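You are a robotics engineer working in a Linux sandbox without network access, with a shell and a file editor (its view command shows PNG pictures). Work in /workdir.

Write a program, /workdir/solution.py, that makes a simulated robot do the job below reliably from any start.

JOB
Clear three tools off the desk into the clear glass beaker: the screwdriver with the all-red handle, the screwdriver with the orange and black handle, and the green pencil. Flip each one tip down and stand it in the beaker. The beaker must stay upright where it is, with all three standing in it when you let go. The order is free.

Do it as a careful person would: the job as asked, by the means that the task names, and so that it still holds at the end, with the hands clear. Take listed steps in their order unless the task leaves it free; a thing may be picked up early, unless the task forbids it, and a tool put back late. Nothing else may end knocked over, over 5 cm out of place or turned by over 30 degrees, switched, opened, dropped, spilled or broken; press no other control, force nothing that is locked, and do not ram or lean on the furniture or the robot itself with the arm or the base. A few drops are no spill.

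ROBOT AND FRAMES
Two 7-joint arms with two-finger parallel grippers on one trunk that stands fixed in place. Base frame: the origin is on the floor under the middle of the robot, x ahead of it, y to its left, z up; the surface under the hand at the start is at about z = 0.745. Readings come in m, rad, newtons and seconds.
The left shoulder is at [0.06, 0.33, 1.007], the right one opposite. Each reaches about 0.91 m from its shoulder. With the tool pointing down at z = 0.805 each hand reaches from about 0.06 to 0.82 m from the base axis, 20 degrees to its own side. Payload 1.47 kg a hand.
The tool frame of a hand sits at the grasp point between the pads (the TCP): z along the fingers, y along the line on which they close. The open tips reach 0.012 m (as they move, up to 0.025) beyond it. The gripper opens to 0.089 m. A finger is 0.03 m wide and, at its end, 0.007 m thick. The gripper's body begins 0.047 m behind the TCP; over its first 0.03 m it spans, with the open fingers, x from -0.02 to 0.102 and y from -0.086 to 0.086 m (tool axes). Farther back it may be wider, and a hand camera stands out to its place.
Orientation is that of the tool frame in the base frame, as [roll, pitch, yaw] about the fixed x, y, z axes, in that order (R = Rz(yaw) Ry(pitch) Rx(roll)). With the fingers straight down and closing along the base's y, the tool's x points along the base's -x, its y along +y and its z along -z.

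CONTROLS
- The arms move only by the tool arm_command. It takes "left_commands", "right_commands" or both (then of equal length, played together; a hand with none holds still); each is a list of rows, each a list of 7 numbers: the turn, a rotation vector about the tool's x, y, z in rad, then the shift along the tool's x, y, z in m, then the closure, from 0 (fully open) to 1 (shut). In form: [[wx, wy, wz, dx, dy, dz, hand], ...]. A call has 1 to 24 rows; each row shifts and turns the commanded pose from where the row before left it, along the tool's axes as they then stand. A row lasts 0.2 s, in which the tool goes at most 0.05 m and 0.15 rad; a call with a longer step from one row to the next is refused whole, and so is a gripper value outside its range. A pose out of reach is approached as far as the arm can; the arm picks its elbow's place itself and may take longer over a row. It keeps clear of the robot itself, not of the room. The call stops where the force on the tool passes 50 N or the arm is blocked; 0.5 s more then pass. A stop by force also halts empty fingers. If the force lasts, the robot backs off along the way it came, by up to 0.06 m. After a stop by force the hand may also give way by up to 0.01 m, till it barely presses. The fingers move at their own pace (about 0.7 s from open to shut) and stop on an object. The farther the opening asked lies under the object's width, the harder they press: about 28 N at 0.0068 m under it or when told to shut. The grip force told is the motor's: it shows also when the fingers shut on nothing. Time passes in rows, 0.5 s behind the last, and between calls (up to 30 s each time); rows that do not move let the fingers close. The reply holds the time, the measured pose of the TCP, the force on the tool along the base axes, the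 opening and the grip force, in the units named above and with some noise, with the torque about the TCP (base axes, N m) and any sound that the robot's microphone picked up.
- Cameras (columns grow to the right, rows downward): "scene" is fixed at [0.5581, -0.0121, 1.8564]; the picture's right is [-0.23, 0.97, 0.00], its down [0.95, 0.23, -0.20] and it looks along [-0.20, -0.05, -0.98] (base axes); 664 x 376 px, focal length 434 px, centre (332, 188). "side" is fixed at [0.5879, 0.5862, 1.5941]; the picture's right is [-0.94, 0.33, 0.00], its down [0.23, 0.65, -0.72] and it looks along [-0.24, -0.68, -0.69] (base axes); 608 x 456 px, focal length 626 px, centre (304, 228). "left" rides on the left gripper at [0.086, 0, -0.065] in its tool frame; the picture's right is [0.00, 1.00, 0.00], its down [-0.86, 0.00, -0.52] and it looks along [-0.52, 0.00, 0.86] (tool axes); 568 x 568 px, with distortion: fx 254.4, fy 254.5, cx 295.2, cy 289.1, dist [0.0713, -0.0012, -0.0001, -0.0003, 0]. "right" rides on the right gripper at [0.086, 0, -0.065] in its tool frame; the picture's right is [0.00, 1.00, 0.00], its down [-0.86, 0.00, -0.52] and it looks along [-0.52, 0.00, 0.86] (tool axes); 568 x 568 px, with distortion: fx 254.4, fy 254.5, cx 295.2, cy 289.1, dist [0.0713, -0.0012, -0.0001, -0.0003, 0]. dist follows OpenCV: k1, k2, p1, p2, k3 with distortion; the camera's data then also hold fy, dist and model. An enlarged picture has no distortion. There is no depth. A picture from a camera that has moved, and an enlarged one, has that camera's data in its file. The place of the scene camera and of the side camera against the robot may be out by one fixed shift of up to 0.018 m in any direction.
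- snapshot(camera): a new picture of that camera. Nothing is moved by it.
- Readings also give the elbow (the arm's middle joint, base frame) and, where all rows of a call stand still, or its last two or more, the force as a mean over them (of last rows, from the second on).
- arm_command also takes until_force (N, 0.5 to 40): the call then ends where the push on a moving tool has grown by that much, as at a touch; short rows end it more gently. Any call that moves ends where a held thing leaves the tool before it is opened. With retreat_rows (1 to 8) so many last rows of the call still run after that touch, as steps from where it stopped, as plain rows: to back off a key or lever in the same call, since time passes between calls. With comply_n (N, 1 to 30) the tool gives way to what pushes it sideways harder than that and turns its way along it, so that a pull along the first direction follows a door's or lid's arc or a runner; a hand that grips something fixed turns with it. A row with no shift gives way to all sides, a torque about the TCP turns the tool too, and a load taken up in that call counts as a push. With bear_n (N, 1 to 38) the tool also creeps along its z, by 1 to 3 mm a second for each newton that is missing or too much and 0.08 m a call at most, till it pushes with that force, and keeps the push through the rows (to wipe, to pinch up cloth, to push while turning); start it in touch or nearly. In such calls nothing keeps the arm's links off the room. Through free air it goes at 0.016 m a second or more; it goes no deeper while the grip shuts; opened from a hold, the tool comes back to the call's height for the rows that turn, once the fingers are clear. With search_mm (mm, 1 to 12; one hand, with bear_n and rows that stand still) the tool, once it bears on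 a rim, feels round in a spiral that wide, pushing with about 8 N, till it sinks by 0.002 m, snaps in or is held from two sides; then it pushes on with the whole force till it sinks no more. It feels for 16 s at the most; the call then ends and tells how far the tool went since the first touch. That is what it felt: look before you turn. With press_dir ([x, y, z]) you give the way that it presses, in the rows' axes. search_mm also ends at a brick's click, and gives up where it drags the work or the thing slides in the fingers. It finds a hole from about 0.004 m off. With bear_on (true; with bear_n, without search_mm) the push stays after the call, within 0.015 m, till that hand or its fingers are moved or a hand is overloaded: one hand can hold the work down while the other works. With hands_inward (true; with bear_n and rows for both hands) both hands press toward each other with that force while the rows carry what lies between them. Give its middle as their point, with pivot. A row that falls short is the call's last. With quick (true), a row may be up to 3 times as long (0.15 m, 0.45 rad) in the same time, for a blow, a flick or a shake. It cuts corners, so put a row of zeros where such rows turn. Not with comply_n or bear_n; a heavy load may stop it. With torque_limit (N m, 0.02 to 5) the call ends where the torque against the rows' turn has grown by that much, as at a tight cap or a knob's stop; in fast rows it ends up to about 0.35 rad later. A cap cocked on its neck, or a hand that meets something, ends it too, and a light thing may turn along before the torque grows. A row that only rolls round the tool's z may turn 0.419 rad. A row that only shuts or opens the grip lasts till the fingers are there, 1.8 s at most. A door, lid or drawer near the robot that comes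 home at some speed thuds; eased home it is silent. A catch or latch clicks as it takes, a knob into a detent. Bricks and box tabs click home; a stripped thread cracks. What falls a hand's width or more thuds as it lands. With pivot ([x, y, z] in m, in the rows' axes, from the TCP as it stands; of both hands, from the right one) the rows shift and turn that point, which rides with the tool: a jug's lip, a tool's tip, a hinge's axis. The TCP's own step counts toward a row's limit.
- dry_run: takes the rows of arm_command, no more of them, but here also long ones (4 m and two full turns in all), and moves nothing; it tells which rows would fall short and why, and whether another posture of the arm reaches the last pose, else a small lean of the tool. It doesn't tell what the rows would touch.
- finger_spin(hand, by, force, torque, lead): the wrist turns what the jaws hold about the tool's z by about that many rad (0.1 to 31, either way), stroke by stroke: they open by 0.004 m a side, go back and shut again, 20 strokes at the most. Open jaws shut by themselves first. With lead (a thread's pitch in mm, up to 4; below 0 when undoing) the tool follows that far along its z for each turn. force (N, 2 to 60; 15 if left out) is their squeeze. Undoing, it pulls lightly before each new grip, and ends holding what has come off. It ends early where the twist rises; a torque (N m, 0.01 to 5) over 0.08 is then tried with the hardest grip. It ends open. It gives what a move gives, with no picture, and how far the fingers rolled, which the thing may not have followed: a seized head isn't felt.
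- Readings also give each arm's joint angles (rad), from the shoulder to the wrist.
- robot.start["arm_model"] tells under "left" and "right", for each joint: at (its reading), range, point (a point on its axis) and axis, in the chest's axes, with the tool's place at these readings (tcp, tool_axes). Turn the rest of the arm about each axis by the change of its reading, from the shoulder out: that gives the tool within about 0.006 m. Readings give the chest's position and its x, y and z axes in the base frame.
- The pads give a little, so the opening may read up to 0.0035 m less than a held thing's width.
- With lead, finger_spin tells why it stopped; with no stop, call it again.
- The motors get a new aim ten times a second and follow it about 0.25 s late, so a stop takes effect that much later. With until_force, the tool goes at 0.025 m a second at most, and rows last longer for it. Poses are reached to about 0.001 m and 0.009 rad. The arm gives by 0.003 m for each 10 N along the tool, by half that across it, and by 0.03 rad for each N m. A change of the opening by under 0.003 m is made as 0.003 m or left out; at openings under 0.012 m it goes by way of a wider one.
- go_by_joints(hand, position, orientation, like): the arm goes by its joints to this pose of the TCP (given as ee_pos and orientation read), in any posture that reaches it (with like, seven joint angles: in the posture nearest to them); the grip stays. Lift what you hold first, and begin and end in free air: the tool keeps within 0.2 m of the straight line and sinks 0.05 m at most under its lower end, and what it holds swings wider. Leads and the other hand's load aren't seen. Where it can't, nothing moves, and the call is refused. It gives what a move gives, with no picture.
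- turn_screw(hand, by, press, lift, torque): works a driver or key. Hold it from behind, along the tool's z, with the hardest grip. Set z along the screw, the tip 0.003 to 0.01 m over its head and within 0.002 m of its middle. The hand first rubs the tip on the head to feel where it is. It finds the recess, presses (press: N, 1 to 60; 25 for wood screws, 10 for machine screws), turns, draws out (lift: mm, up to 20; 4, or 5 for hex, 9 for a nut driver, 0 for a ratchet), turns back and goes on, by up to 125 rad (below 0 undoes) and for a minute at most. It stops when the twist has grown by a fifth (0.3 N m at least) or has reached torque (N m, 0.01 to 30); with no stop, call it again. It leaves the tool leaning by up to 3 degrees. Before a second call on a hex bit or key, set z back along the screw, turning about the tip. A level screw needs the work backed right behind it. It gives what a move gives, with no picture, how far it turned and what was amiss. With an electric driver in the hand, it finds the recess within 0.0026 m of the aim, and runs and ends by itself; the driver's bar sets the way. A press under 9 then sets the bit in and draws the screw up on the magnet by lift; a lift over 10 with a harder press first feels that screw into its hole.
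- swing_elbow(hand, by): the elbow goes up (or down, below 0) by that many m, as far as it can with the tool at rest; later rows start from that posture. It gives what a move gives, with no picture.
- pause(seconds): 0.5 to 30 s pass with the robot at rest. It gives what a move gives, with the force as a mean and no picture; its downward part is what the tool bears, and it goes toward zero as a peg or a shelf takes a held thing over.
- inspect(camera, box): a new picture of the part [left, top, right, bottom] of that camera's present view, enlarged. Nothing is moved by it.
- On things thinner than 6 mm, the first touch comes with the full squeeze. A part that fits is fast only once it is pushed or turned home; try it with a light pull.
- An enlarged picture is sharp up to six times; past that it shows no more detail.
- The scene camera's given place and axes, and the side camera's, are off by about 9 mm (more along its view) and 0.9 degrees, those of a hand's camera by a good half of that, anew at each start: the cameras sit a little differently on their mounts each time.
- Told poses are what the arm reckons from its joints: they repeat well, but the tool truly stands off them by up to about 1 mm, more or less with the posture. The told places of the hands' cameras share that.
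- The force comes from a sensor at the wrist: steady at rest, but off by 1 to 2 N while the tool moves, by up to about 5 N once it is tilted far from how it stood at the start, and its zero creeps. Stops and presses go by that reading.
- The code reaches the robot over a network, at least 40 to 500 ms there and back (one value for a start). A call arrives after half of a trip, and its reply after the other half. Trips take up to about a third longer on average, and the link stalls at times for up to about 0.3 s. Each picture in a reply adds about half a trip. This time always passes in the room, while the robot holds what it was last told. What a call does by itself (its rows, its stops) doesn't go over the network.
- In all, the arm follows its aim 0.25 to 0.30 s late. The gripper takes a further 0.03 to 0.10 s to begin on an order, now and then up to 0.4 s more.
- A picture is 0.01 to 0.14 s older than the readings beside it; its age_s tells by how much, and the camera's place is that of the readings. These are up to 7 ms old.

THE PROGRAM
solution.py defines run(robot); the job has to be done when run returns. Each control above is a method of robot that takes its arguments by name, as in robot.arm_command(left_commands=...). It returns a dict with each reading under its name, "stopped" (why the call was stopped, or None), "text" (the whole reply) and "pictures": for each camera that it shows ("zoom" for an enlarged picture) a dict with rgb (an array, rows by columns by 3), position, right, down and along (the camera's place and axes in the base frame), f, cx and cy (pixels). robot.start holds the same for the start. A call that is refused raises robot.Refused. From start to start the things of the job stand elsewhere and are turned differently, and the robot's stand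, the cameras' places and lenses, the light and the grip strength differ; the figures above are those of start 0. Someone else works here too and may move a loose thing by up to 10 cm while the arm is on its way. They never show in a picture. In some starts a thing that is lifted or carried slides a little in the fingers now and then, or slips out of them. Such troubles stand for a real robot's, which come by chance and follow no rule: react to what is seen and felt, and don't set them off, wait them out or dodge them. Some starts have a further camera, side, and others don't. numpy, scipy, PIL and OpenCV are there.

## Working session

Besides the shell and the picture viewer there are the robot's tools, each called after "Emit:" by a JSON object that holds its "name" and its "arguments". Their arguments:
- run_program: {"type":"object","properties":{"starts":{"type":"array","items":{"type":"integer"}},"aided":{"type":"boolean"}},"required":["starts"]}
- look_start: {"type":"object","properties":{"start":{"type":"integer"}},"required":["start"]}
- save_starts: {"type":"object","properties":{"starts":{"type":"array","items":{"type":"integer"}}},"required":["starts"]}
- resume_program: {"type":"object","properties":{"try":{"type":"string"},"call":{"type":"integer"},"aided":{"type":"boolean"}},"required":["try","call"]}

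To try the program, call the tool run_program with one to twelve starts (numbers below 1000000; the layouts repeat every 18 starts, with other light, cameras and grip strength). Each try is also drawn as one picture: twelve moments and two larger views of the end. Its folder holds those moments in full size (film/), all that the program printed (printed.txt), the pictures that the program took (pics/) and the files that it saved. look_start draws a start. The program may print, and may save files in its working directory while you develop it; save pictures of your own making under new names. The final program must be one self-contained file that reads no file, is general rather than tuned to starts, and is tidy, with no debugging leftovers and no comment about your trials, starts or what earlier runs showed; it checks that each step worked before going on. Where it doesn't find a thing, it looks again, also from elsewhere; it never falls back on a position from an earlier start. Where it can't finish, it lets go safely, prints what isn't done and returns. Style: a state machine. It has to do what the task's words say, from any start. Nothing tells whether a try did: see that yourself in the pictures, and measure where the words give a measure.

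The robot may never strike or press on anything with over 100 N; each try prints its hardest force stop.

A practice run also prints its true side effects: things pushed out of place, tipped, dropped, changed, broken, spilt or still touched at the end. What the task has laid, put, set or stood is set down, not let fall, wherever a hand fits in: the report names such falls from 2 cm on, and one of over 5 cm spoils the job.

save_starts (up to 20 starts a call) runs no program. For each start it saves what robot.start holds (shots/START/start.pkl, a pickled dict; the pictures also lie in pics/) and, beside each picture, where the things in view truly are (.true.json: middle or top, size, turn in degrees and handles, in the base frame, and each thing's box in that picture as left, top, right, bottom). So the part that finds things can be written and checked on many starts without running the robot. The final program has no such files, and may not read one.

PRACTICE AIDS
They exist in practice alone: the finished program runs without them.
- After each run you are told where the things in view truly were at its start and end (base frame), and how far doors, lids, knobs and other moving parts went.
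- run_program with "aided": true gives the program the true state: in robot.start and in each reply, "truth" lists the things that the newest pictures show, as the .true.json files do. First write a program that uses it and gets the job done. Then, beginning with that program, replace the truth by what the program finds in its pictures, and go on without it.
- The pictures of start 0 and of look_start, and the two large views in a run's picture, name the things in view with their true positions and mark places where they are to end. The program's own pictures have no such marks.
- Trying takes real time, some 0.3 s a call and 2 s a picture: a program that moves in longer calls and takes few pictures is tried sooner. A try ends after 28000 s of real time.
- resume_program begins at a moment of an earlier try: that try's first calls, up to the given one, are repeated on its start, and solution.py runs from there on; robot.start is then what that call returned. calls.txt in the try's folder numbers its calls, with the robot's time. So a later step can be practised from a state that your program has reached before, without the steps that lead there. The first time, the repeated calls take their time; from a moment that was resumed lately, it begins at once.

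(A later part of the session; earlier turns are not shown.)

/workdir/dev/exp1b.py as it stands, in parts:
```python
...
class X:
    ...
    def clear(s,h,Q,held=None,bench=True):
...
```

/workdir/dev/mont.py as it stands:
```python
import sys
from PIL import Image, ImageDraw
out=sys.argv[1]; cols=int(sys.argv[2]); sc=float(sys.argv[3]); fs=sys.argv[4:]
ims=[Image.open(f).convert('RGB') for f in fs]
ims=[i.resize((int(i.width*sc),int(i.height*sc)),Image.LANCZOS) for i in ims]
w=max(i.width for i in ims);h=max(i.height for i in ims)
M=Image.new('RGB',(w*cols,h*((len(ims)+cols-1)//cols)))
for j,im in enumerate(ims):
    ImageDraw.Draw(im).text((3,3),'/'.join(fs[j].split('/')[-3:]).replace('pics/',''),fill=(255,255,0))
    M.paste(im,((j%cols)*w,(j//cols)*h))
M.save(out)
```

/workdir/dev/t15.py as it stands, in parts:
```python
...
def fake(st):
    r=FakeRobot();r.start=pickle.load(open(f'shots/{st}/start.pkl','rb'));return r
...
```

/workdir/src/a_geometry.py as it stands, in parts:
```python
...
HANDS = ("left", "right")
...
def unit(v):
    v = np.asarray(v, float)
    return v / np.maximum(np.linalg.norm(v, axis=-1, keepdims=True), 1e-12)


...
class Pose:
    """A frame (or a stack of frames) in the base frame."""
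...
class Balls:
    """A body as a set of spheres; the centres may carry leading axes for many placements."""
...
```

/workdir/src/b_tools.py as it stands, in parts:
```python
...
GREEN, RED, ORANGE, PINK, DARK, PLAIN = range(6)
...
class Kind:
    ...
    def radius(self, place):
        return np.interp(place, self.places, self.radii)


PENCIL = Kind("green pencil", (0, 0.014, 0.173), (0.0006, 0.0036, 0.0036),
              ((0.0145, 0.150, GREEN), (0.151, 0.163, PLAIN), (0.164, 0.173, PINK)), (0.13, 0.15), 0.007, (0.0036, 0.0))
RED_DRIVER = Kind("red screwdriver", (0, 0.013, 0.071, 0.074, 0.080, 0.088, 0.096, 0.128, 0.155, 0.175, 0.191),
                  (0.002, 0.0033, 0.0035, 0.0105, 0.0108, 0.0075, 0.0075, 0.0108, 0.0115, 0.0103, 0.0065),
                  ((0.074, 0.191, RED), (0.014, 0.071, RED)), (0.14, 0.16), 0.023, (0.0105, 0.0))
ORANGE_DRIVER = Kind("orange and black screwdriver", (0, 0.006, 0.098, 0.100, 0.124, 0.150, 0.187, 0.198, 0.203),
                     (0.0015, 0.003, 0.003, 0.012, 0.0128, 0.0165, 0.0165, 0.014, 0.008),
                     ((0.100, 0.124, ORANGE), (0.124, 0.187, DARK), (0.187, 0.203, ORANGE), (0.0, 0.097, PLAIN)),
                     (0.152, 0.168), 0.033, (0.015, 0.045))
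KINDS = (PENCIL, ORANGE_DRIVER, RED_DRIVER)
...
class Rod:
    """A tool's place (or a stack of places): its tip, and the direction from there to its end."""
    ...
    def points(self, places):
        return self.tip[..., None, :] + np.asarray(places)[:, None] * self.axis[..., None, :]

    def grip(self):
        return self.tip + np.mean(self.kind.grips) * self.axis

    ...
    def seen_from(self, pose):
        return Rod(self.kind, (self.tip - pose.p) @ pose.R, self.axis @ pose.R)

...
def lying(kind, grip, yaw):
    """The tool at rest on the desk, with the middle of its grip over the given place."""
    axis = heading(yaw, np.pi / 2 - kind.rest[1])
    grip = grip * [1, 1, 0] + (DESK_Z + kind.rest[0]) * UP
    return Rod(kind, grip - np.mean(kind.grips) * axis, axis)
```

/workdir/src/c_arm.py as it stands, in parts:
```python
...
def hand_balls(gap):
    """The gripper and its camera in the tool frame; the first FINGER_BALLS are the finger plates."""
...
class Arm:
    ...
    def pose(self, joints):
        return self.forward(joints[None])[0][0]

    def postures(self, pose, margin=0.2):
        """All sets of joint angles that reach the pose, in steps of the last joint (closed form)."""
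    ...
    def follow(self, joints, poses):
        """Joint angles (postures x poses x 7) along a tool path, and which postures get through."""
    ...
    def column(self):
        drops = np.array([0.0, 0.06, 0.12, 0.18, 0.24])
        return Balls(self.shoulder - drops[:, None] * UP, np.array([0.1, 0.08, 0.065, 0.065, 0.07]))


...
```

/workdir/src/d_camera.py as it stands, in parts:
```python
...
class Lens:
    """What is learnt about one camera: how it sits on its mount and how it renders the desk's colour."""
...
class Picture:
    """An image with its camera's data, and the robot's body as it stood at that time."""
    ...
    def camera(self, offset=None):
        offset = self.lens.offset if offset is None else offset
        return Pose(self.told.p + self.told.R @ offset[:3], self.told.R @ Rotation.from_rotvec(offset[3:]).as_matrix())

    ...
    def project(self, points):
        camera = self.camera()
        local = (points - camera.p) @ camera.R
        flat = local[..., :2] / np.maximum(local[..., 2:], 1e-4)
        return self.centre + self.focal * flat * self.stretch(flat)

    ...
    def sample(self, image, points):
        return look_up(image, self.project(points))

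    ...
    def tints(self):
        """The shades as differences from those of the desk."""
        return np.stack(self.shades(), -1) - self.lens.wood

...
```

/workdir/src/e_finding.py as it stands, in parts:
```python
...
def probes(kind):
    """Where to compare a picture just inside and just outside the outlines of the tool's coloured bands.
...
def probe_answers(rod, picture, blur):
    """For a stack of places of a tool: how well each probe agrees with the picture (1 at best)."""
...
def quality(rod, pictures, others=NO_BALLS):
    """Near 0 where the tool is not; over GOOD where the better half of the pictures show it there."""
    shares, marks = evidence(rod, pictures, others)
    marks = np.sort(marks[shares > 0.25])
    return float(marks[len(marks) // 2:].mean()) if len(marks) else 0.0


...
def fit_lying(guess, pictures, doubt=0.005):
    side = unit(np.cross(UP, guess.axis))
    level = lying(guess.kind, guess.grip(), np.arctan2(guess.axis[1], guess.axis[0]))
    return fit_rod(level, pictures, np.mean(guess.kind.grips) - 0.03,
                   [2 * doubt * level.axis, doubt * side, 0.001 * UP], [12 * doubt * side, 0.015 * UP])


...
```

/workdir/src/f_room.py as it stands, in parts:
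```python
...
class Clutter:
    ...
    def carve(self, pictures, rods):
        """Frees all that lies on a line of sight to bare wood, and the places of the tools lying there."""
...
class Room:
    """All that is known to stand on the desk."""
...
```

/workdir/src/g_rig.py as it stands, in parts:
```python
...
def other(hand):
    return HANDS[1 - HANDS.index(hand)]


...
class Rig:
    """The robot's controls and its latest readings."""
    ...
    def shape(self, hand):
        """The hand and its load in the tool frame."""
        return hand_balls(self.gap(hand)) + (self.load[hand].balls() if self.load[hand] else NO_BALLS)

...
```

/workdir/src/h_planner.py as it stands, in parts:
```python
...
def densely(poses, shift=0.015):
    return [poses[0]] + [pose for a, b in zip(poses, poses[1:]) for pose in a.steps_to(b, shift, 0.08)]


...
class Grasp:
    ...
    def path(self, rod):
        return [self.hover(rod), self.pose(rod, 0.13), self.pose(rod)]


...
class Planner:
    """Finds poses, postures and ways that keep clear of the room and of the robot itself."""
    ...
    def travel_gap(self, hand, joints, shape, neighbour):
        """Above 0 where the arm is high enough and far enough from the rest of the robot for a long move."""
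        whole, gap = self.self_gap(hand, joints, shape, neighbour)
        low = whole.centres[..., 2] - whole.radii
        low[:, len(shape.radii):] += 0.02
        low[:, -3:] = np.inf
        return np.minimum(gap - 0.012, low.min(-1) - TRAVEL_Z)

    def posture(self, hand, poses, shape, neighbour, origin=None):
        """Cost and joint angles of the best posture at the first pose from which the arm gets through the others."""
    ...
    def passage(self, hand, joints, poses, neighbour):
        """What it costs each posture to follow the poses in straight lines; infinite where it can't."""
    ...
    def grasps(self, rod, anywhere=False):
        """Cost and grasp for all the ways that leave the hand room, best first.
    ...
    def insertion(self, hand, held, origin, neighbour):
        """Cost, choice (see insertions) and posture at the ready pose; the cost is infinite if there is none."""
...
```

```bash
cd /workdir && free -m; cat /sys/fs/cgroup/memory.max 2>/dev/null; cat /sys/fs/cgroup/memory.events 2>/dev/null; tail -5 runs/009_start21/printed.txt | cut -c1-200; tail -3 runs/009_start21/calls.txt; ls runs/009_start21; for s in 22 24 26; do echo == $s; grep -v "again\|watch\|valve" runs/009_start$s/printed.txt | cut -c1-170 | grep -v "^\[\(reach\|take\|lift\|release\|carry\|insert\)\|^   call\|held\|choice\|beaker err" ; done
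```

```text
               total        used        free      shared  buff/cache   available
Mem:            3984         327        3623          13         252        3656
Swap:              0           0           0
    again ora err [-2.9  1.  -2.5] lean 88 az 158 (true tilt 0 foot 0.745) q 0.40 d 0.0043
    again None None
[take] calls 114-118 t=258 cpu=0.3
take: the orange and black screwdriver has been moved
[recover] calls 119-119 t=263 cpu=0.1
131 283.0 s snapshot
132 286.7 s go_by_joints
133 286.8 s snapshot
calls.txt
film
film.png
pics
printed.txt
solution.py
== 22
[survey] calls 1-16 t=28 cpu=17.1
[choose] calls 17-16 t=28 cpu=0.7
    gre left [0. 0.] 0.09 0.031 1 gap 0.0447 carries inf
[set_aside] calls 32-39 t=93 cpu=1.1
[choose] calls 40-39 t=93 cpu=1.5
    gre left [20.  0.] 0.14 0.031 1 gap 0.0331 carries 0
The green pencil has slipped out of the fingers.
[recover] calls 51-51 t=116 cpu=0.1
[survey] calls 52-65 t=142 cpu=10.5
[choose] calls 66-65 t=142 cpu=1.4
    gre left [20.  0.] 0.14 0.031 1 gap 0.0330 carries 0
   !! refused go_by_joints it found no way there; nothing moved
[aim] calls 82-85 t=195 cpu=0.7
[check] calls 99-103 t=219 cpu=0.8
[choose] calls 104-103 t=219 cpu=2.2
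    ora left [20.  0.] 0.16 0.057 1 gap 0.0187 carries 0
[aim] calls 119-122 t=256 cpu=1.2
[check] calls 136-139 t=282 cpu=54.9
[choose] calls 140-149 t=297 cpu=3.6
    red right [ 0. -5.] 0.115 0.047 -1 gap 0.0151 carries inf
[set_aside] calls 163-170 t=349 cpu=0.8
[choose] calls 171-170 t=349 cpu=1.2
    red right [30.  0.] 0.15 0.047 1 gap 0.0453 carries 0
[aim] calls 188-192 t=396 cpu=1.3
[check] calls 206-210 t=424 cpu=1.5
[choose] calls 211-210 t=424 cpu=0.0
[finish] calls 211-213 t=435 cpu=0.0
All three tools stand tip down in the beaker.
== 24
[survey] calls 1-16 t=26 cpu=16.9
[choose] calls 17-16 t=26 cpu=0.8
    gre right [15.  0.] 0.14 0.031 1 gap 0.0251 carries 0
[aim] calls 32-35 t=76 cpu=0.7
[check] calls 49-52 t=101 cpu=0.8
[survey] calls 53-67 t=130 cpu=10.9
[choose] calls 68-67 t=130 cpu=1.9
    ora right [30.  0.] 0.16 0.057 1 gap 0.0468 carries 0
[aim] calls 82-85 t=176 cpu=0.8
[check] calls 99-102 t=197 cpu=1.0
[choose] calls 103-111 t=208 cpu=4.7
    red right [ 20. -14.] 0.14 0.037 1 gap 0.0104 carries 0
[aim] calls 131-134 t=250 cpu=1.2
[check] calls 148-151 t=273 cpu=55.1
[choose] calls 152-151 t=273 cpu=0.0
[finish] calls 152-154 t=282 cpu=0.0
All three tools stand tip down in the beaker.
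== 26
[survey] calls 1-14 t=24 cpu=16.3
[choose] calls 15-14 t=24 cpu=0.8
    gre right [20.  0.] 0.14 0.031 1 gap 0.0451 carries 0
[aim] calls 30-33 t=74 cpu=0.8
[check] calls 47-52 t=100 cpu=0.7
[survey] calls 53-66 t=125 cpu=10.9
[choose] calls 67-66 t=125 cpu=1.4
    ora left [20. -5.] 0.152 0.057 1 gap 0.0165 carries 0
[aim] calls 82-85 t=178 cpu=1.6
[check] calls 99-102 t=202 cpu=0.7
[survey] calls 103-117 t=235 cpu=9.2
[choose] calls 118-125 t=253 cpu=3.4
    red right [ 20. -14.] 0.14 0.037 1 gap 0.0106 carries 0
[aim] calls 141-144 t=292 cpu=51.9
[check] calls 158-161 t=319 cpu=1.1
[survey] calls 162-175 t=352 cpu=8.9
[choose] calls 176-175 t=352 cpu=0.0
[finish] calls 176-176 t=364 cpu=0.0
All three tools stand tip down in the beaker.
```

```bash
cd /workdir && sed -n 1,45p runs/009_start22/printed.txt | cut -c1-230; sed -n 44,52p runs/009_start22/calls.txt; grep -n "text:" runs/009_start2*/printed.txt | cut -c1-250
```

```text
[survey] calls 1-16 t=28 cpu=17.1
    [ 0.4149 -0.2295  0.755 ] beaker err [0.9 0.5] ['gre err [ 0.6 -0.4 -0.8] lean 89 az -132 (true tilt 0 foot 0.745)', 'ora err [ 0.8  1.3 -2.4] lean 86 az 61 (true tilt 0 foot 0.745)', 'red err [-2.5  0.3 -0.9] lean 90 az -167 
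[choose] calls 17-16 t=28 cpu=0.7
    gre left [0. 0.] 0.09 0.031 1 gap 0.0447 carries inf
    again gre err [-1.   1.4 -0.4] lean 90 az -132 (true tilt 0 foot 0.745) q 0.98 d 0.0036
[reach] calls 17-21 t=55 cpu=0.2
    again gre err [-1.3  1.  -0.6] lean 90 az -131 (true tilt 0 foot 0.745) q 0.71 d 0.0009
    again gre err [-0.9  0.6 -0.6] lean 90 az -131 (true tilt 0 foot 0.745) q 0.63 d 0.0018
[take] calls 22-28 t=67 cpu=0.3
    gap 0.007 held [0.0899 0.     0.0214] [-1.     -0.      0.0018]
[lift] calls 29-31 t=73 cpu=0.2
    held [ 0.0897 -0.0021  0.0283] [-0.9992  0.007  -0.0399] gre err [-1.3  0.5 -3.9] lean 88 az -130 (true tilt 4 foot 0.989)
[carry] calls 32-31 t=73 cpu=0.0
   call 35 stopped: stopped in row 8 (left hand): the force on the tool changed by as much as was asked; the c [-0.1, 0.1, 0.5] 0.0064
    again gre err [-1.  -0.9 -0.4] lean 90 az -60 (true tilt 18 foot 0.744) q 0.72 d 0.0010
[set_aside] calls 32-39 t=93 cpu=1.1
[choose] calls 40-39 t=93 cpu=1.5
    gre left [20.  0.] 0.14 0.031 1 gap 0.0331 carries 0
    again gre err [-1.7 -0.3 -0.7] lean 90 az -60 (true tilt 18 foot 0.744) q 0.99 d 0.0010
[reach] calls 40-41 t=97 cpu=0.2
    again gre err [-2.  -0.2 -0.9] lean 90 az -60 (true tilt 18 foot 0.744) q 0.89 d 0.0007
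    again gre err [-2.1  0.  -0.8] lean 90 az -60 (true tilt 18 foot 0.744) q 0.91 d 0.0004
[take] calls 42-48 t=110 cpu=0.3
    gap 0.0077 held [ 0.1305 -0.      0.0752] [-0.9379  0.     -0.3468]
   call 50 stopped: stopped in row 7 (left hand): the held thing left the tool; the commanded pose is now the  [-0.3, -0.4, 0.6] 0.0
[lift] calls 49-50 t=113 cpu=0.0
lift: the left hand did not get through (stopped in row 7 (left hand): the held thing left the tool; the commanded pose is now the measured one)
The green pencil has slipped out of the fingers.
[recover] calls 51-51 t=116 cpu=0.1
[survey] calls 52-65 t=142 cpu=10.5
    [ 0.415  -0.2295  0.755 ] beaker err [1.  0.5] ['gre err [-1.7 -0.1 -1.4] lean 90 az -61 (true tilt 0 foot 0.745)', 'ora err [ 0.7  1.5 -2.8] lean 86 az 61 (true tilt 0 foot 0.745)', 'red err [-1.9  0.6 -1.2] lean 90 az -167 (
[choose] calls 66-65 t=142 cpu=1.4
    gre left [20.  0.] 0.14 0.031 1 gap 0.0330 carries 0
    again gre err [-1.4 -0.3 -0.7] lean 90 az -61 (true tilt 0 foot 0.745) q 1.00 d 0.0012
[reach] calls 66-69 t=164 cpu=0.2
    again gre err [-2.2 -0.6 -0.8] lean 90 az -61 (true tilt 0 foot 0.745) q 1.00 d 0.0011
    again gre err [-2.3 -0.5 -1.3] lean 90 az -61 (true tilt 0 foot 0.745) q 0.98 d 0.0006
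[take] calls 70-76 t=176 cpu=0.3
    gap 0.0077 held [ 0.1307 -0.      0.0761] [-0.9394  0.     -0.3429]
[lift] calls 77-79 t=181 cpu=0.2
    held [0.1287 0.0007 0.0783] [-0.9372 -0.0143 -0.3484] gre err [-1.9 -1.  -3.4] lean 90 az -62 (true tilt 1 foot 0.985)
   !! refused go_by_joints it found no way there; nothing moved
[carry] calls 80-81 t=189 cpu=0.6
    watch True [ 0.1306 -0.0002  0.0756] [-0.94   -0.0123 -0.3409] gre err [ 0.3 -2.9 -1.5] lean 24 az 1 (true tilt 67 foot 0.987) beaker err [1.3 0.3] marks [0.86 0.84] [0.77, 0.0]
[aim] calls 82-85 t=195 cpu=0.7
44 103.3 s snapshot
45 106.1 s arm_command
46 106.2 s snapshot
47 108.4 s arm_command
48 109.7 s arm_command
49 111.5 s arm_command
50 113.2 s arm_command
51 116.5 s arm_command
52 118.0 s arm_command
```

View /workdir/runs/009_start22/film.png

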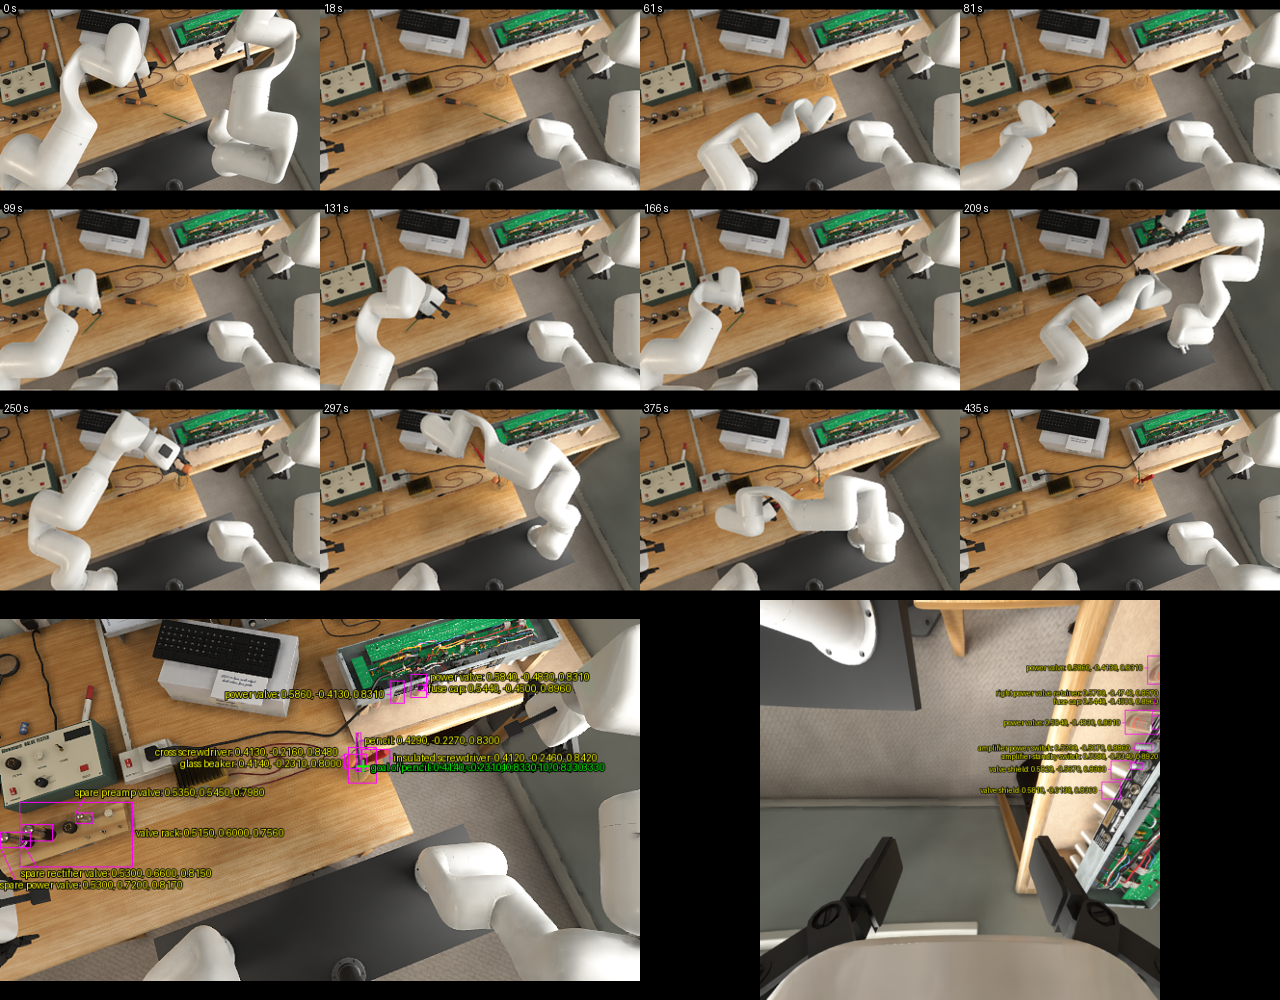

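```bash
cd /workdir && ls runs/009_start21/pics | grep png | tr '\n' ' '; grep -n snapshot runs/009_start21/calls.txt | awk '{print $1}' | cut -d: -f1 | tr '\n' ' '
```

```text
000_left.png 000_right.png 000_scene.png 000_side.png 003_left.png 006_left.png 008_left.png 012_right.png 015_right.png 017_right.png 022_right.png 026_right.png 028_right.png 035_right.png 038_left.png 039_right.png 041_left.png 042_right.png 045_left.png 046_right.png 048_left.png 049_right.png 052_left.png 053_right.png 062_left.png 064_right.png 068_left.png 071_left.png 073_left.png 077_right.png 079_right.png 082_right.png 087_left.png 091_left.png 096_left.png 098_left.png 100_left.png 104_right.png 106_right.png 109_right.png 114_left.png 118_left.png 122_left.png 125_left.png 127_left.png 130_right.png 133_right.png 135_right.png 140_left.png 143_left.png 146_left.png 150_left.png 152_left.png 155_left.png 158_right.png 160_right.png 162_right.png 3 5 7 10 12 14 17 20 22 27 29 30 32 33 35 36 38 39 41 42 49 51 54 56 58 61 63 65 69 72 76 78 80 83 85 87 91 94 98 100 102 105 107 109 113 116 118 122 124 126 129 131 133 
```

```bash
cd /workdir/runs/009_start21/pics && python3 ../../../dev/mont.py ../../../dev/m.png 3 0.75 087_left.png 091_left.png 146_left.png 062_left.png 064_right.png 053_right.png
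```

```text
(no output)
```

View /workdir/dev/m.png

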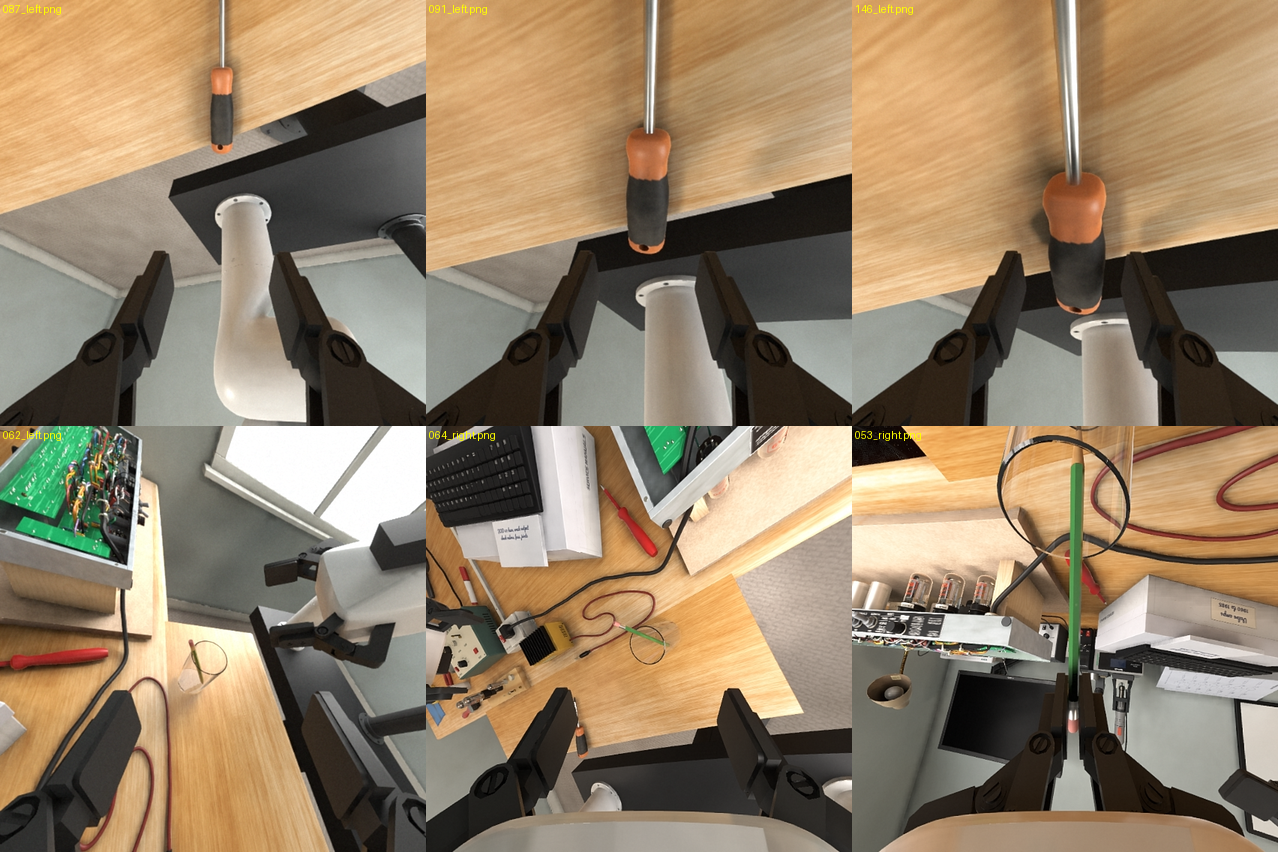

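```bash
cd /workdir && cat > dev/logs.py <<'E'
exec(open('dev/common.py').read())
from PIL import Image
KN={k.name:k for k in KINDS}
def un(x):
    if isinstance(x,tuple) and x and x[0]=='rod':return Rod(KN[x[1]],x[2],x[3])
    if isinstance(x,tuple) and x and x[0]=='pose':return Pose(x[1],x[2])
    if isinstance(x,dict):return {KN.get(k,k):un(v) for k,v in x.items()}
    if isinstance(x,list):return [un(v) for v in x]
    return x
def load(run):
    L=pickle.load(open(f'runs/{run}/log.pkl','rb'));files=sorted(f for f in glob.glob(f'runs/{run}/pics/*.png') if '/000_' not in f and 'zoom' not in f)
    lens={h:Lens() for h in HANDS};out=[]
    for e,f in zip(L,files):
        n,meta,hand,T,fresh,hands,beaker,ly,st=e[:9];assert hand in f,(f,hand)
        d=json.load(open(f[:-3]+'json'));d['rgb']=np.array(Image.open(f).convert('RGB'))
        lens[hand].offset,lens[hand].wood=meta[1],meta[2]
        p=Picture(d,lens[hand],Balls(meta[3],meta[4]),Balls(meta[5],meta[6]))
        p.n,p.hand,p.T,p.fresh,p.hands,p.beaker,p.lying,p.standing,p.file=n,hand,T,fresh,un(hands),beaker,un(ly),un(st),f
        p.state=e[9] if len(e)>9 else None
        out.append(p)
    return out
E
cat runs/009_start21/pics/091_left.json; python3 - <<'E'
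exec(open('dev/logs.py').read())
for f,pts in (('091_left',[(295,200),(295,225),(255,200),(335,200),(262,215),(330,225),(100,100),(450,150),(295,270)]),('146_left',[(297,265),(297,300),(245,265),(350,265),(100,100),(450,150),(300,370)]),('087_left',[(295,105),(270,105),(320,105),(100,100),(295,160)])):
    im=np.array(Image.open(f'runs/009_start21/pics/{f}.png').convert('RGB')).astype(float)
    for x,y in pts:
        c=im[y-2:y+3,x-2:x+3].mean((0,1));l=np.log(c+6);print(f,(x,y),c.round(),(l[0]-l[1]).round(2),(l[1]-l[2]).round(2),l[0].round(2))
for r in ('008_start0','009_start22','009_start24','009_start26'):
    P=load(r);print(r,[(p.hand,p.lens.wood) for p in (P[0],P[4])])
E
```

```text
{"position": [0.3752, 0.2658, 0.8748], "right": [-0.3317, -0.9434, 0.002], "down": [-0.6494, 0.2299, 0.7248], "along": [-0.6842, 0.2391, -0.6889], "f": 254.4, "cx": 295.2, "cy": 289.1, "fy": 254.5, "dist": [0.0713, -0.0012, -0.0001, -0.0003, 0], "model": "radial", "age_s": 0.037}091_left (295, 200) [178. 107.  68.] 0.49 0.43 5.22
091_left (295, 225) [172. 103.  66.] 0.49 0.42 5.18
091_left (255, 200) [143. 108.  73.] 0.27 0.36 5.01
091_left (335, 200) [143. 114.  82.] 0.22 0.31 5.0
091_left (262, 215) [141. 109.  76.] 0.25 0.33 4.99
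091_left (330, 225) [136. 109.  81.] 0.21 0.28 4.95
091_left (100, 100) [221. 175. 123.] 0.23 0.34 5.42
091_left (450, 150) [185. 148. 104.] 0.21 0.34 5.25
091_left (295, 270) [46. 44. 40.] 0.04 0.08 3.95
146_left (297, 265) [158.  89.  52.] 0.55 0.5 5.1
146_left (297, 300) [164.  97.  62.] 0.5 0.42 5.13
146_left (245, 265) [124.  93.  61.] 0.27 0.39 4.87
146_left (350, 265) [144. 115.  85.] 0.21 0.29 5.01
146_left (100, 100) [230. 180. 125.] 0.24 0.35 5.47
146_left (450, 150) [194. 163. 120.] 0.17 0.29 5.3
146_left (300, 370) [54. 50. 44.] 0.06 0.11 4.09
087_left (295, 105) [226. 144.  96.] 0.44 0.39 5.45
087_left (270, 105) [171. 134.  93.] 0.23 0.34 5.18
087_left (320, 105) [191. 153. 107.] 0.22 0.34 5.29
087_left (100, 100) [241. 193. 137.] 0.22 0.33 5.51
087_left (295, 160) [81. 75. 68.] 0.06 0.09 4.46
008_start0 [('left', array([0.2455, 0.3631, 5.1552], dtype=float32)), ('right', array([0.2159, 0.3428, 5.0932], dtype=float32))]
009_start22 [('left', array([0.1955, 0.3715, 5.1742], dtype=float32)), ('right', array([0.2467, 0.4117, 5.2093], dtype=float32))]
009_start24 [('left', array([0.2228, 0.3348, 5.1979], dtype=float32)), ('right', array([0.2747, 0.3815, 5.2374], dtype=float32))]
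009_start26 [('left', array([0.2202, 0.3316, 5.3536], dtype=float32)), ('right', array([0.2424, 0.3706, 5.334 ], dtype=float32))]
```

```bash
cd /workdir && cat >> dev/logs.py <<'E'
def outline(p,rod,zoom=2,box=None):
    im=cv2.resize(p.rgb,None,fx=zoom,fy=zoom,interpolation=cv2.INTER_CUBIC)[...,::-1].copy()
    pl=np.arange(0,rod.kind.length+1e-4,0.002);c=rod.points(pl);v=p.camera().p-c;a=unit(np.cross(rod.axis,v));r=rod.kind.radius(pl)[:,None]
    for s in (-1,1):
        for q in (p.project(c+s*r*a)+.5)*zoom-.5:cv2.circle(im,tuple(np.round(q*8).astype(int)),6,(255,255,0),-1,cv2.LINE_AA,3)
    for b in rod.kind.bands:
        for pp in b[:2]:
            cc=rod.points([pp])[0];ac=unit(np.cross(rod.axis,p.camera().p-cc));f=np.cross(ac,rod.axis);t=np.linspace(-1.57,1.57,13)[:,None]
            for q in (p.project(cc+rod.kind.radius(pp)*(np.cos(t)*f+np.sin(t)*ac))+.5)*zoom-.5:cv2.circle(im,tuple(np.round(q*8).astype(int)),6,(255,0,255),-1,cv2.LINE_AA,3)
    if box is not None:
        m=p.project(rod.points([box[0]]))[0]*zoom;w,h=box[1:];x=int(np.clip(m[0]-w/2,0,im.shape[1]-w));y=int(np.clip(m[1]-h/2,0,im.shape[0]-h));im=im[y:y+h,x:x+w]
    return im
E
python3 - <<'E'
exec(open('dev/logs.py').read())
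ims=[]
for r in ('008_start0','009_start22','009_start24'):
    P=load(r)
    for p in P:
        rod=p.lying.get(ORANGE_DRIVER)
        if rod is not None and np.linalg.norm(p.camera().p-rod.grip())<0.2:
            rod=fit_lying(rod,[p],0.002);a=probe_answers(rod[None],p,0)[0];pl,sd,wy,co,w=probes(rod.kind)
            print(r,p.n,quality(rod,[p]),[(c,a[(co==c)&(wy==0)].round(1)) for c in (ORANGE,DARK)],a[wy!=0].round(1))
            ims.append(outline(p,rod,3,(0.13,300,700)))
cv2.imwrite('dev/m.png',np.hstack(ims[:6]))
E
```

```text
008_start0 111 0.4975593266162005 [(2, array([0.2, 0.7, 0.2, 0.7, 0.4, 0.9, 0.2, 0.3, 0. , 0. , 0. , 0. ])), (4, array([0.8, 0.7, 0.6, 0.6, 0.8, 0.7, 0.7, 0.7, 0.7, 0.7, 0.6, 0.6, 0.8, 0.8]))] [0.6 0.7 0.9 0.2 1.  0.7 1. ]
008_start0 113 0.4610680585557765 [(2, array([0.4, 0. , 0.3, 0. , 0.5, 0.7, 0.2, 0.7, 0. , 0. , 0. , 0. ])), (4, array([0.5, 0.3, 0.4, 0. , 0.2, 0.3, 0.4, 0.5, 0.1, 0.4, 0.4, 0.3, 0.3, 0.7]))] [0.7 0.7 0.8 0.6 1.  0.6 0. ]
009_start22 110 0.47450227933851163 [(2, array([0.4, 0.4, 0.2, 0.3, 0.5, 0.9, 0.6, 0.5, 0. , 0. , 0. , 0. ])), (4, array([0.8, 0.6, 0.9, 0.7, 0.9, 0.7, 0.6, 0.7, 0.8, 0.5, 0.8, 0.6, 0.9, 0.8]))] [0.1 0.9 0.4 0.8 1.  0.6 0.9]
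009_start22 112 0.44124125486070465 [(2, array([0.1, 0.7, 0.2, 0.8, 0.5, 0.6, 0.7, 0.5, 0. , 0. , 0. , 0. ])), (4, array([0.7, 0.3, 0.3, 0.5, 0.6, 0.6, 0.3, 0.4, 0.5, 0.2, 0.6, 0.5, 0.8, 0.5]))] [0.5 0.5 1.  0.  0.8 0.5 0. ]
009_start24 24 0.0 [(2, array([0., 0., 0., 0., 0., 0., 0., 0., 0., 0., 0., 0.])), (4, array([0., 0., 0., 0., 0., 0., 0., 0., 0., 0., 0., 0., 0., 0.]))] [0. 0. 0. 0. 0. 0. 0.]
009_start24 73 0.6112265370108865 [(2, array([ 0.5,  0.6,  0.3,  0.7,  0.5,  0.9,  0.9,  0.4,  0.8, -0. ,  0.7,  0. ])), (4, array([0.4, 0.9, 0.3, 0.7, 0.4, 0.9, 0.3, 1. , 0.3, 1. , 0.5, 0.8, 0.6, 0.9]))] [0.8 0.6 0.9 0.2 0.9 0.5 0.9]
009_start24 75 0.5268127037720247 [(2, array([0.6, 0.7, 0.4, 0.4, 0.4, 0.8, 0.8, 0.7, 0. , 0.1, 0. , 0. ])), (4, array([0.3, 0.4, 0.1, 0.4, 0.3, 0.7, 0.5, 0.7, 0.3, 1. , 0.2, 0.9, 0.3, 0.7]))] [0.  0.7 0.3 0.8 1.  0.9 0.9]
```

View /workdir/dev/m.png

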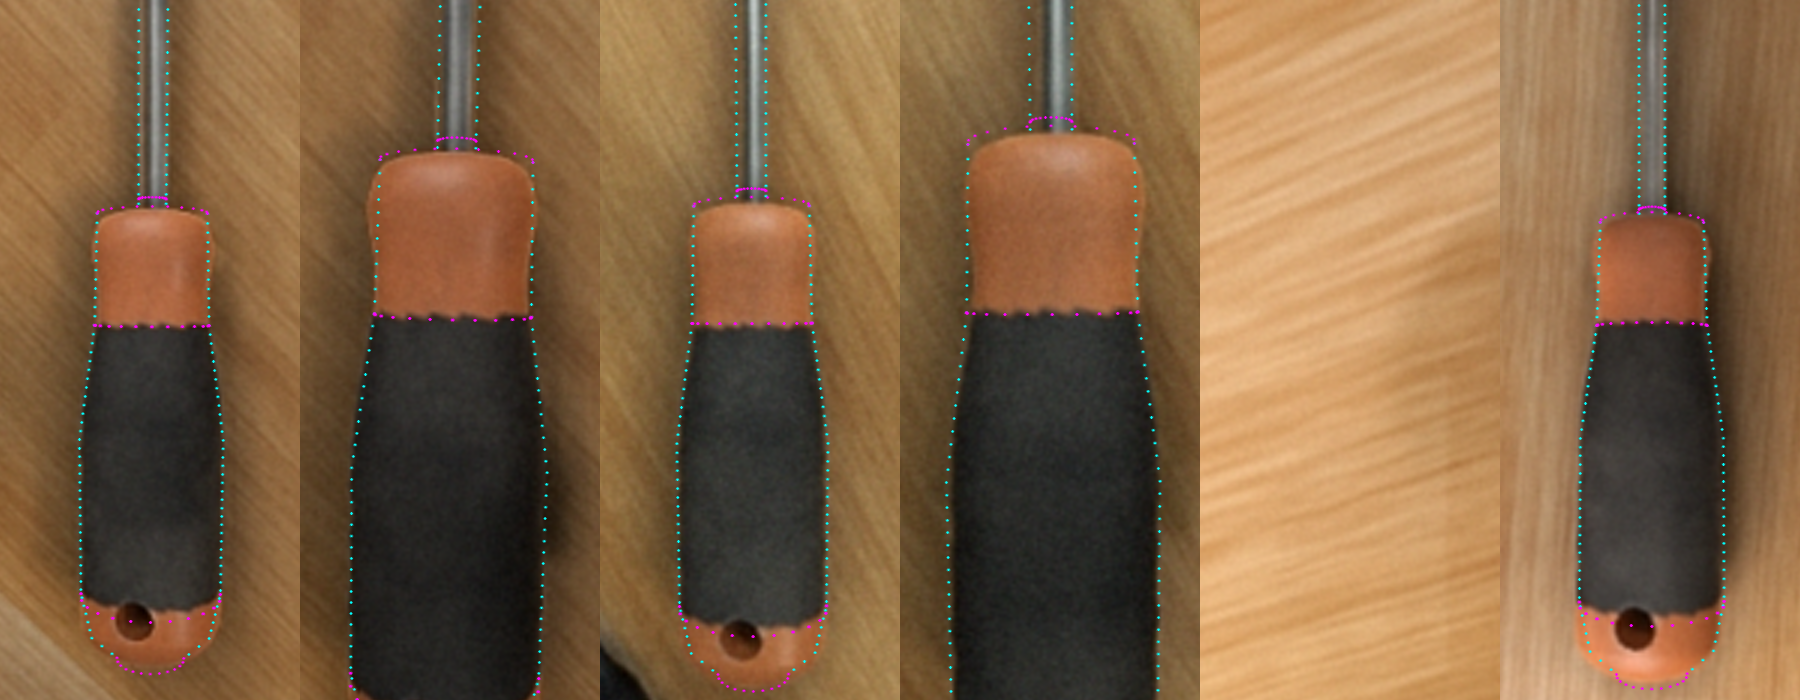

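```bash
cd /workdir && cat > dev/t18.py <<'E'
exec(open('dev/logs.py').read())
# measure silhouette radius along the tools from close pictures
for kind in (ORANGE_DRIVER,RED_DRIVER):
    pl=np.arange(0.066 if kind is RED_DRIVER else 0.098,kind.length+0.003,0.002);rs=np.arange(0.001,0.021,0.0002);M=[]
    for r in ('008_start0','009_start22','009_start24','009_start26'):
        for p in load(r):
            rod=p.lying.get(kind)
            if rod is None or not 0.1<np.linalg.norm(p.camera().p-rod.grip())<0.31:continue
            rod=fit_lying(rod,[p],0.002)
            if quality(rod,[p])<0.4:continue
            c=rod.points(pl);a=unit(np.cross(rod.axis,p.camera().p-c));t=p.tints();w=[]
            for s in (-1,1):
                v=p.sample(t,c[:,None]+s*rs[None,:,None]*a[:,None]);g=np.abs(np.gradient(v[...,0],axis=1))
                g=g*(np.abs(rs[None]-kind.radius(pl)[:,None])<0.005);w.append(rs[g.argmax(1)])
            M.append((w[0]+w[1])/2);p.maps.clear()
    M=np.array(M);print(kind.name,len(M))
    print(' '.join(f'{a*1000:.0f}:{b*1000:.1f}({c*1000:.1f})' for a,b,c in zip(pl,np.median(M,0),kind.radius(pl))))
E
python3 dev/t18.py
cat > dev/t19.py <<'E'
exec(open('dev/logs.py').read());exec(open('dev/t15.py').read().split("if __name__")[0].split('\n',1)[1])
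for r,st in (('008_start0',0),('009_start22',4)):
    P=load(r);rig=Rig(fake(st));room=Room();pl=Planner(rig,room);p=P[6];room.beaker=p.beaker;room.lying=dict(p.lying);room.clutter.carve(P[:6],room.lying.values())
    rod=room.lying[PENCIL];G=pl.grasps(rod);print(r,rod.tip,rod.axis,len(G))
    for c,g in G[:1]+[x for x in G if x[1].tilt<0.3][:1]:
      for h in HANDS:
        arm=rig.arms[h];nb=rig.arms[other(h)].column();path=g.path(rod);q=arm.postures(path[0]);n0=len(q)
        if n0:
            tg=pl.travel_gap(h,q,hand_balls(g.opening),nb);q=q[tg>0]
        print(round(c,2),np.degrees(g.tilt),g.place,h,n0,len(q),end=' ')
        if len(q):
            tr,fine=arm.follow(q,densely(path,0.025));pc=pl.passage(h,q,path,nb);print('fine',fine.sum(),'ok',np.isfinite(pc).sum(),pc.min(),'direct postures at grasp',len(arm.postures(path[-1])),end=' ')
            cost,qq=pl.posture(h,path,hand_balls(g.opening),nb);print(cost,end=' ')
            if qq is not None:print('ins',pl.insertion(h,rod.seen_from(g.pose(rod)),qq,nb)[0],end='')
        print()
E
python3 dev/t19.py
```

```text
orange and black screwdriver 10
98:2.1(3.0) 100:10.4(12.0) 102:11.7(12.1) 104:12.5(12.1) 106:13.0(12.2) 108:12.8(12.3) 110:12.6(12.3) 112:12.9(12.4) 114:12.2(12.5) 116:12.5(12.5) 118:11.8(12.6) 120:12.1(12.7) 122:12.3(12.7) 124:12.2(12.8) 126:12.0(13.1) 128:12.0(13.4) 130:12.8(13.7) 132:12.9(13.9) 134:13.6(14.2) 136:13.7(14.5) 138:14.2(14.8) 140:14.4(15.1) 142:14.7(15.4) 144:14.5(15.6) 146:15.3(15.9) 148:15.2(16.2) 150:15.2(16.5) 152:15.2(16.5) 154:15.1(16.5) 156:15.5(16.5) 158:15.0(16.5) 160:15.1(16.5) 162:15.2(16.5) 164:15.5(16.5) 166:15.4(16.5) 168:15.1(16.5) 170:14.9(16.5) 172:15.5(16.5) 174:15.5(16.5) 176:15.3(16.5) 178:15.2(16.5) 180:15.5(16.5) 182:15.3(16.5) 184:15.4(16.5) 186:15.3(16.5) 188:15.0(16.3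) 190:13.7(15.8) 192:14.6(15.4) 194:15.9(14.9) 196:15.6(14.5) 198:15.0(14.0) 200:13.9(11.6) 202:12.7(9.2) 204:9.3(8.0) 206:8.7(8.0)
red screwdriver 10
66:3.5(3.5) 68:3.5(3.5) 70:3.8(3.5) 72:8.1(5.8) 74:10.5(10.5) 76:10.8(10.6) 78:10.8(10.7) 80:10.7(10.8) 82:9.8(10.0) 84:8.6(9.1) 86:7.4(8.3) 88:6.9(7.5) 90:6.9(7.5) 92:6.9(7.5) 94:7.1(7.5) 96:7.0(7.5) 98:7.2(7.7) 100:7.3(7.9) 102:7.4(8.1) 104:7.6(8.3) 106:7.8(8.5) 108:8.1(8.7) 110:8.2(8.9) 112:8.5(9.2) 114:8.7(9.4) 116:8.8(9.6) 118:9.1(9.8) 120:9.3(10.0) 122:9.5(10.2) 124:9.8(10.4) 126:9.9(10.6) 128:10.2(10.8) 130:10.3(10.9) 132:10.6(10.9) 134:10.6(11.0) 136:10.6(11.0) 138:10.7(11.1) 140:10.5(11.1) 142:10.6(11.2) 144:10.6(11.2) 146:10.6(11.3) 148:10.6(11.3) 150:10.7(11.4) 152:10.6(11.4) 154:10.5(11.5) 156:10.5(11.4) 158:10.5(11.3) 160:10.5(11.2) 162:10.7(11.1) 164:10.5(11.0) 166:10.6(10.8) 168:10.6(10.7) 170:10.6(10.6) 172:10.5(10.5) 174:10.6(10.4) 176:10.6(10.1) 178:10.5(9.6) 180:10.0(9.1) 182:9.5(8.6) 184:9.0(8.2) 186:8.6(7.7) 188:8.0(7.2) 190:7.6(6.7) 192:6.7(6.5)
008_start0 [ 0.2009 -0.0169  0.7459] [ 0.7162 -0.6977  0.0166] 0
009_start22 [ 0.2931 -0.0829  0.7461] [-0.6652 -0.7463  0.0243] 36
0.0 20.0 0.14 left 69 0 
0.0 20.0 0.14 right 96 64 fine 2 ok 0 inf direct postures at grasp 0 inf ins 0.9739368487892227
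0.18 14.999999999999998 0.14 left 64 0 
0.18 14.999999999999998 0.14 right 104 77 fine 18 ok 0 inf direct postures at grasp 9 inf ins 1.2992286447965462
```

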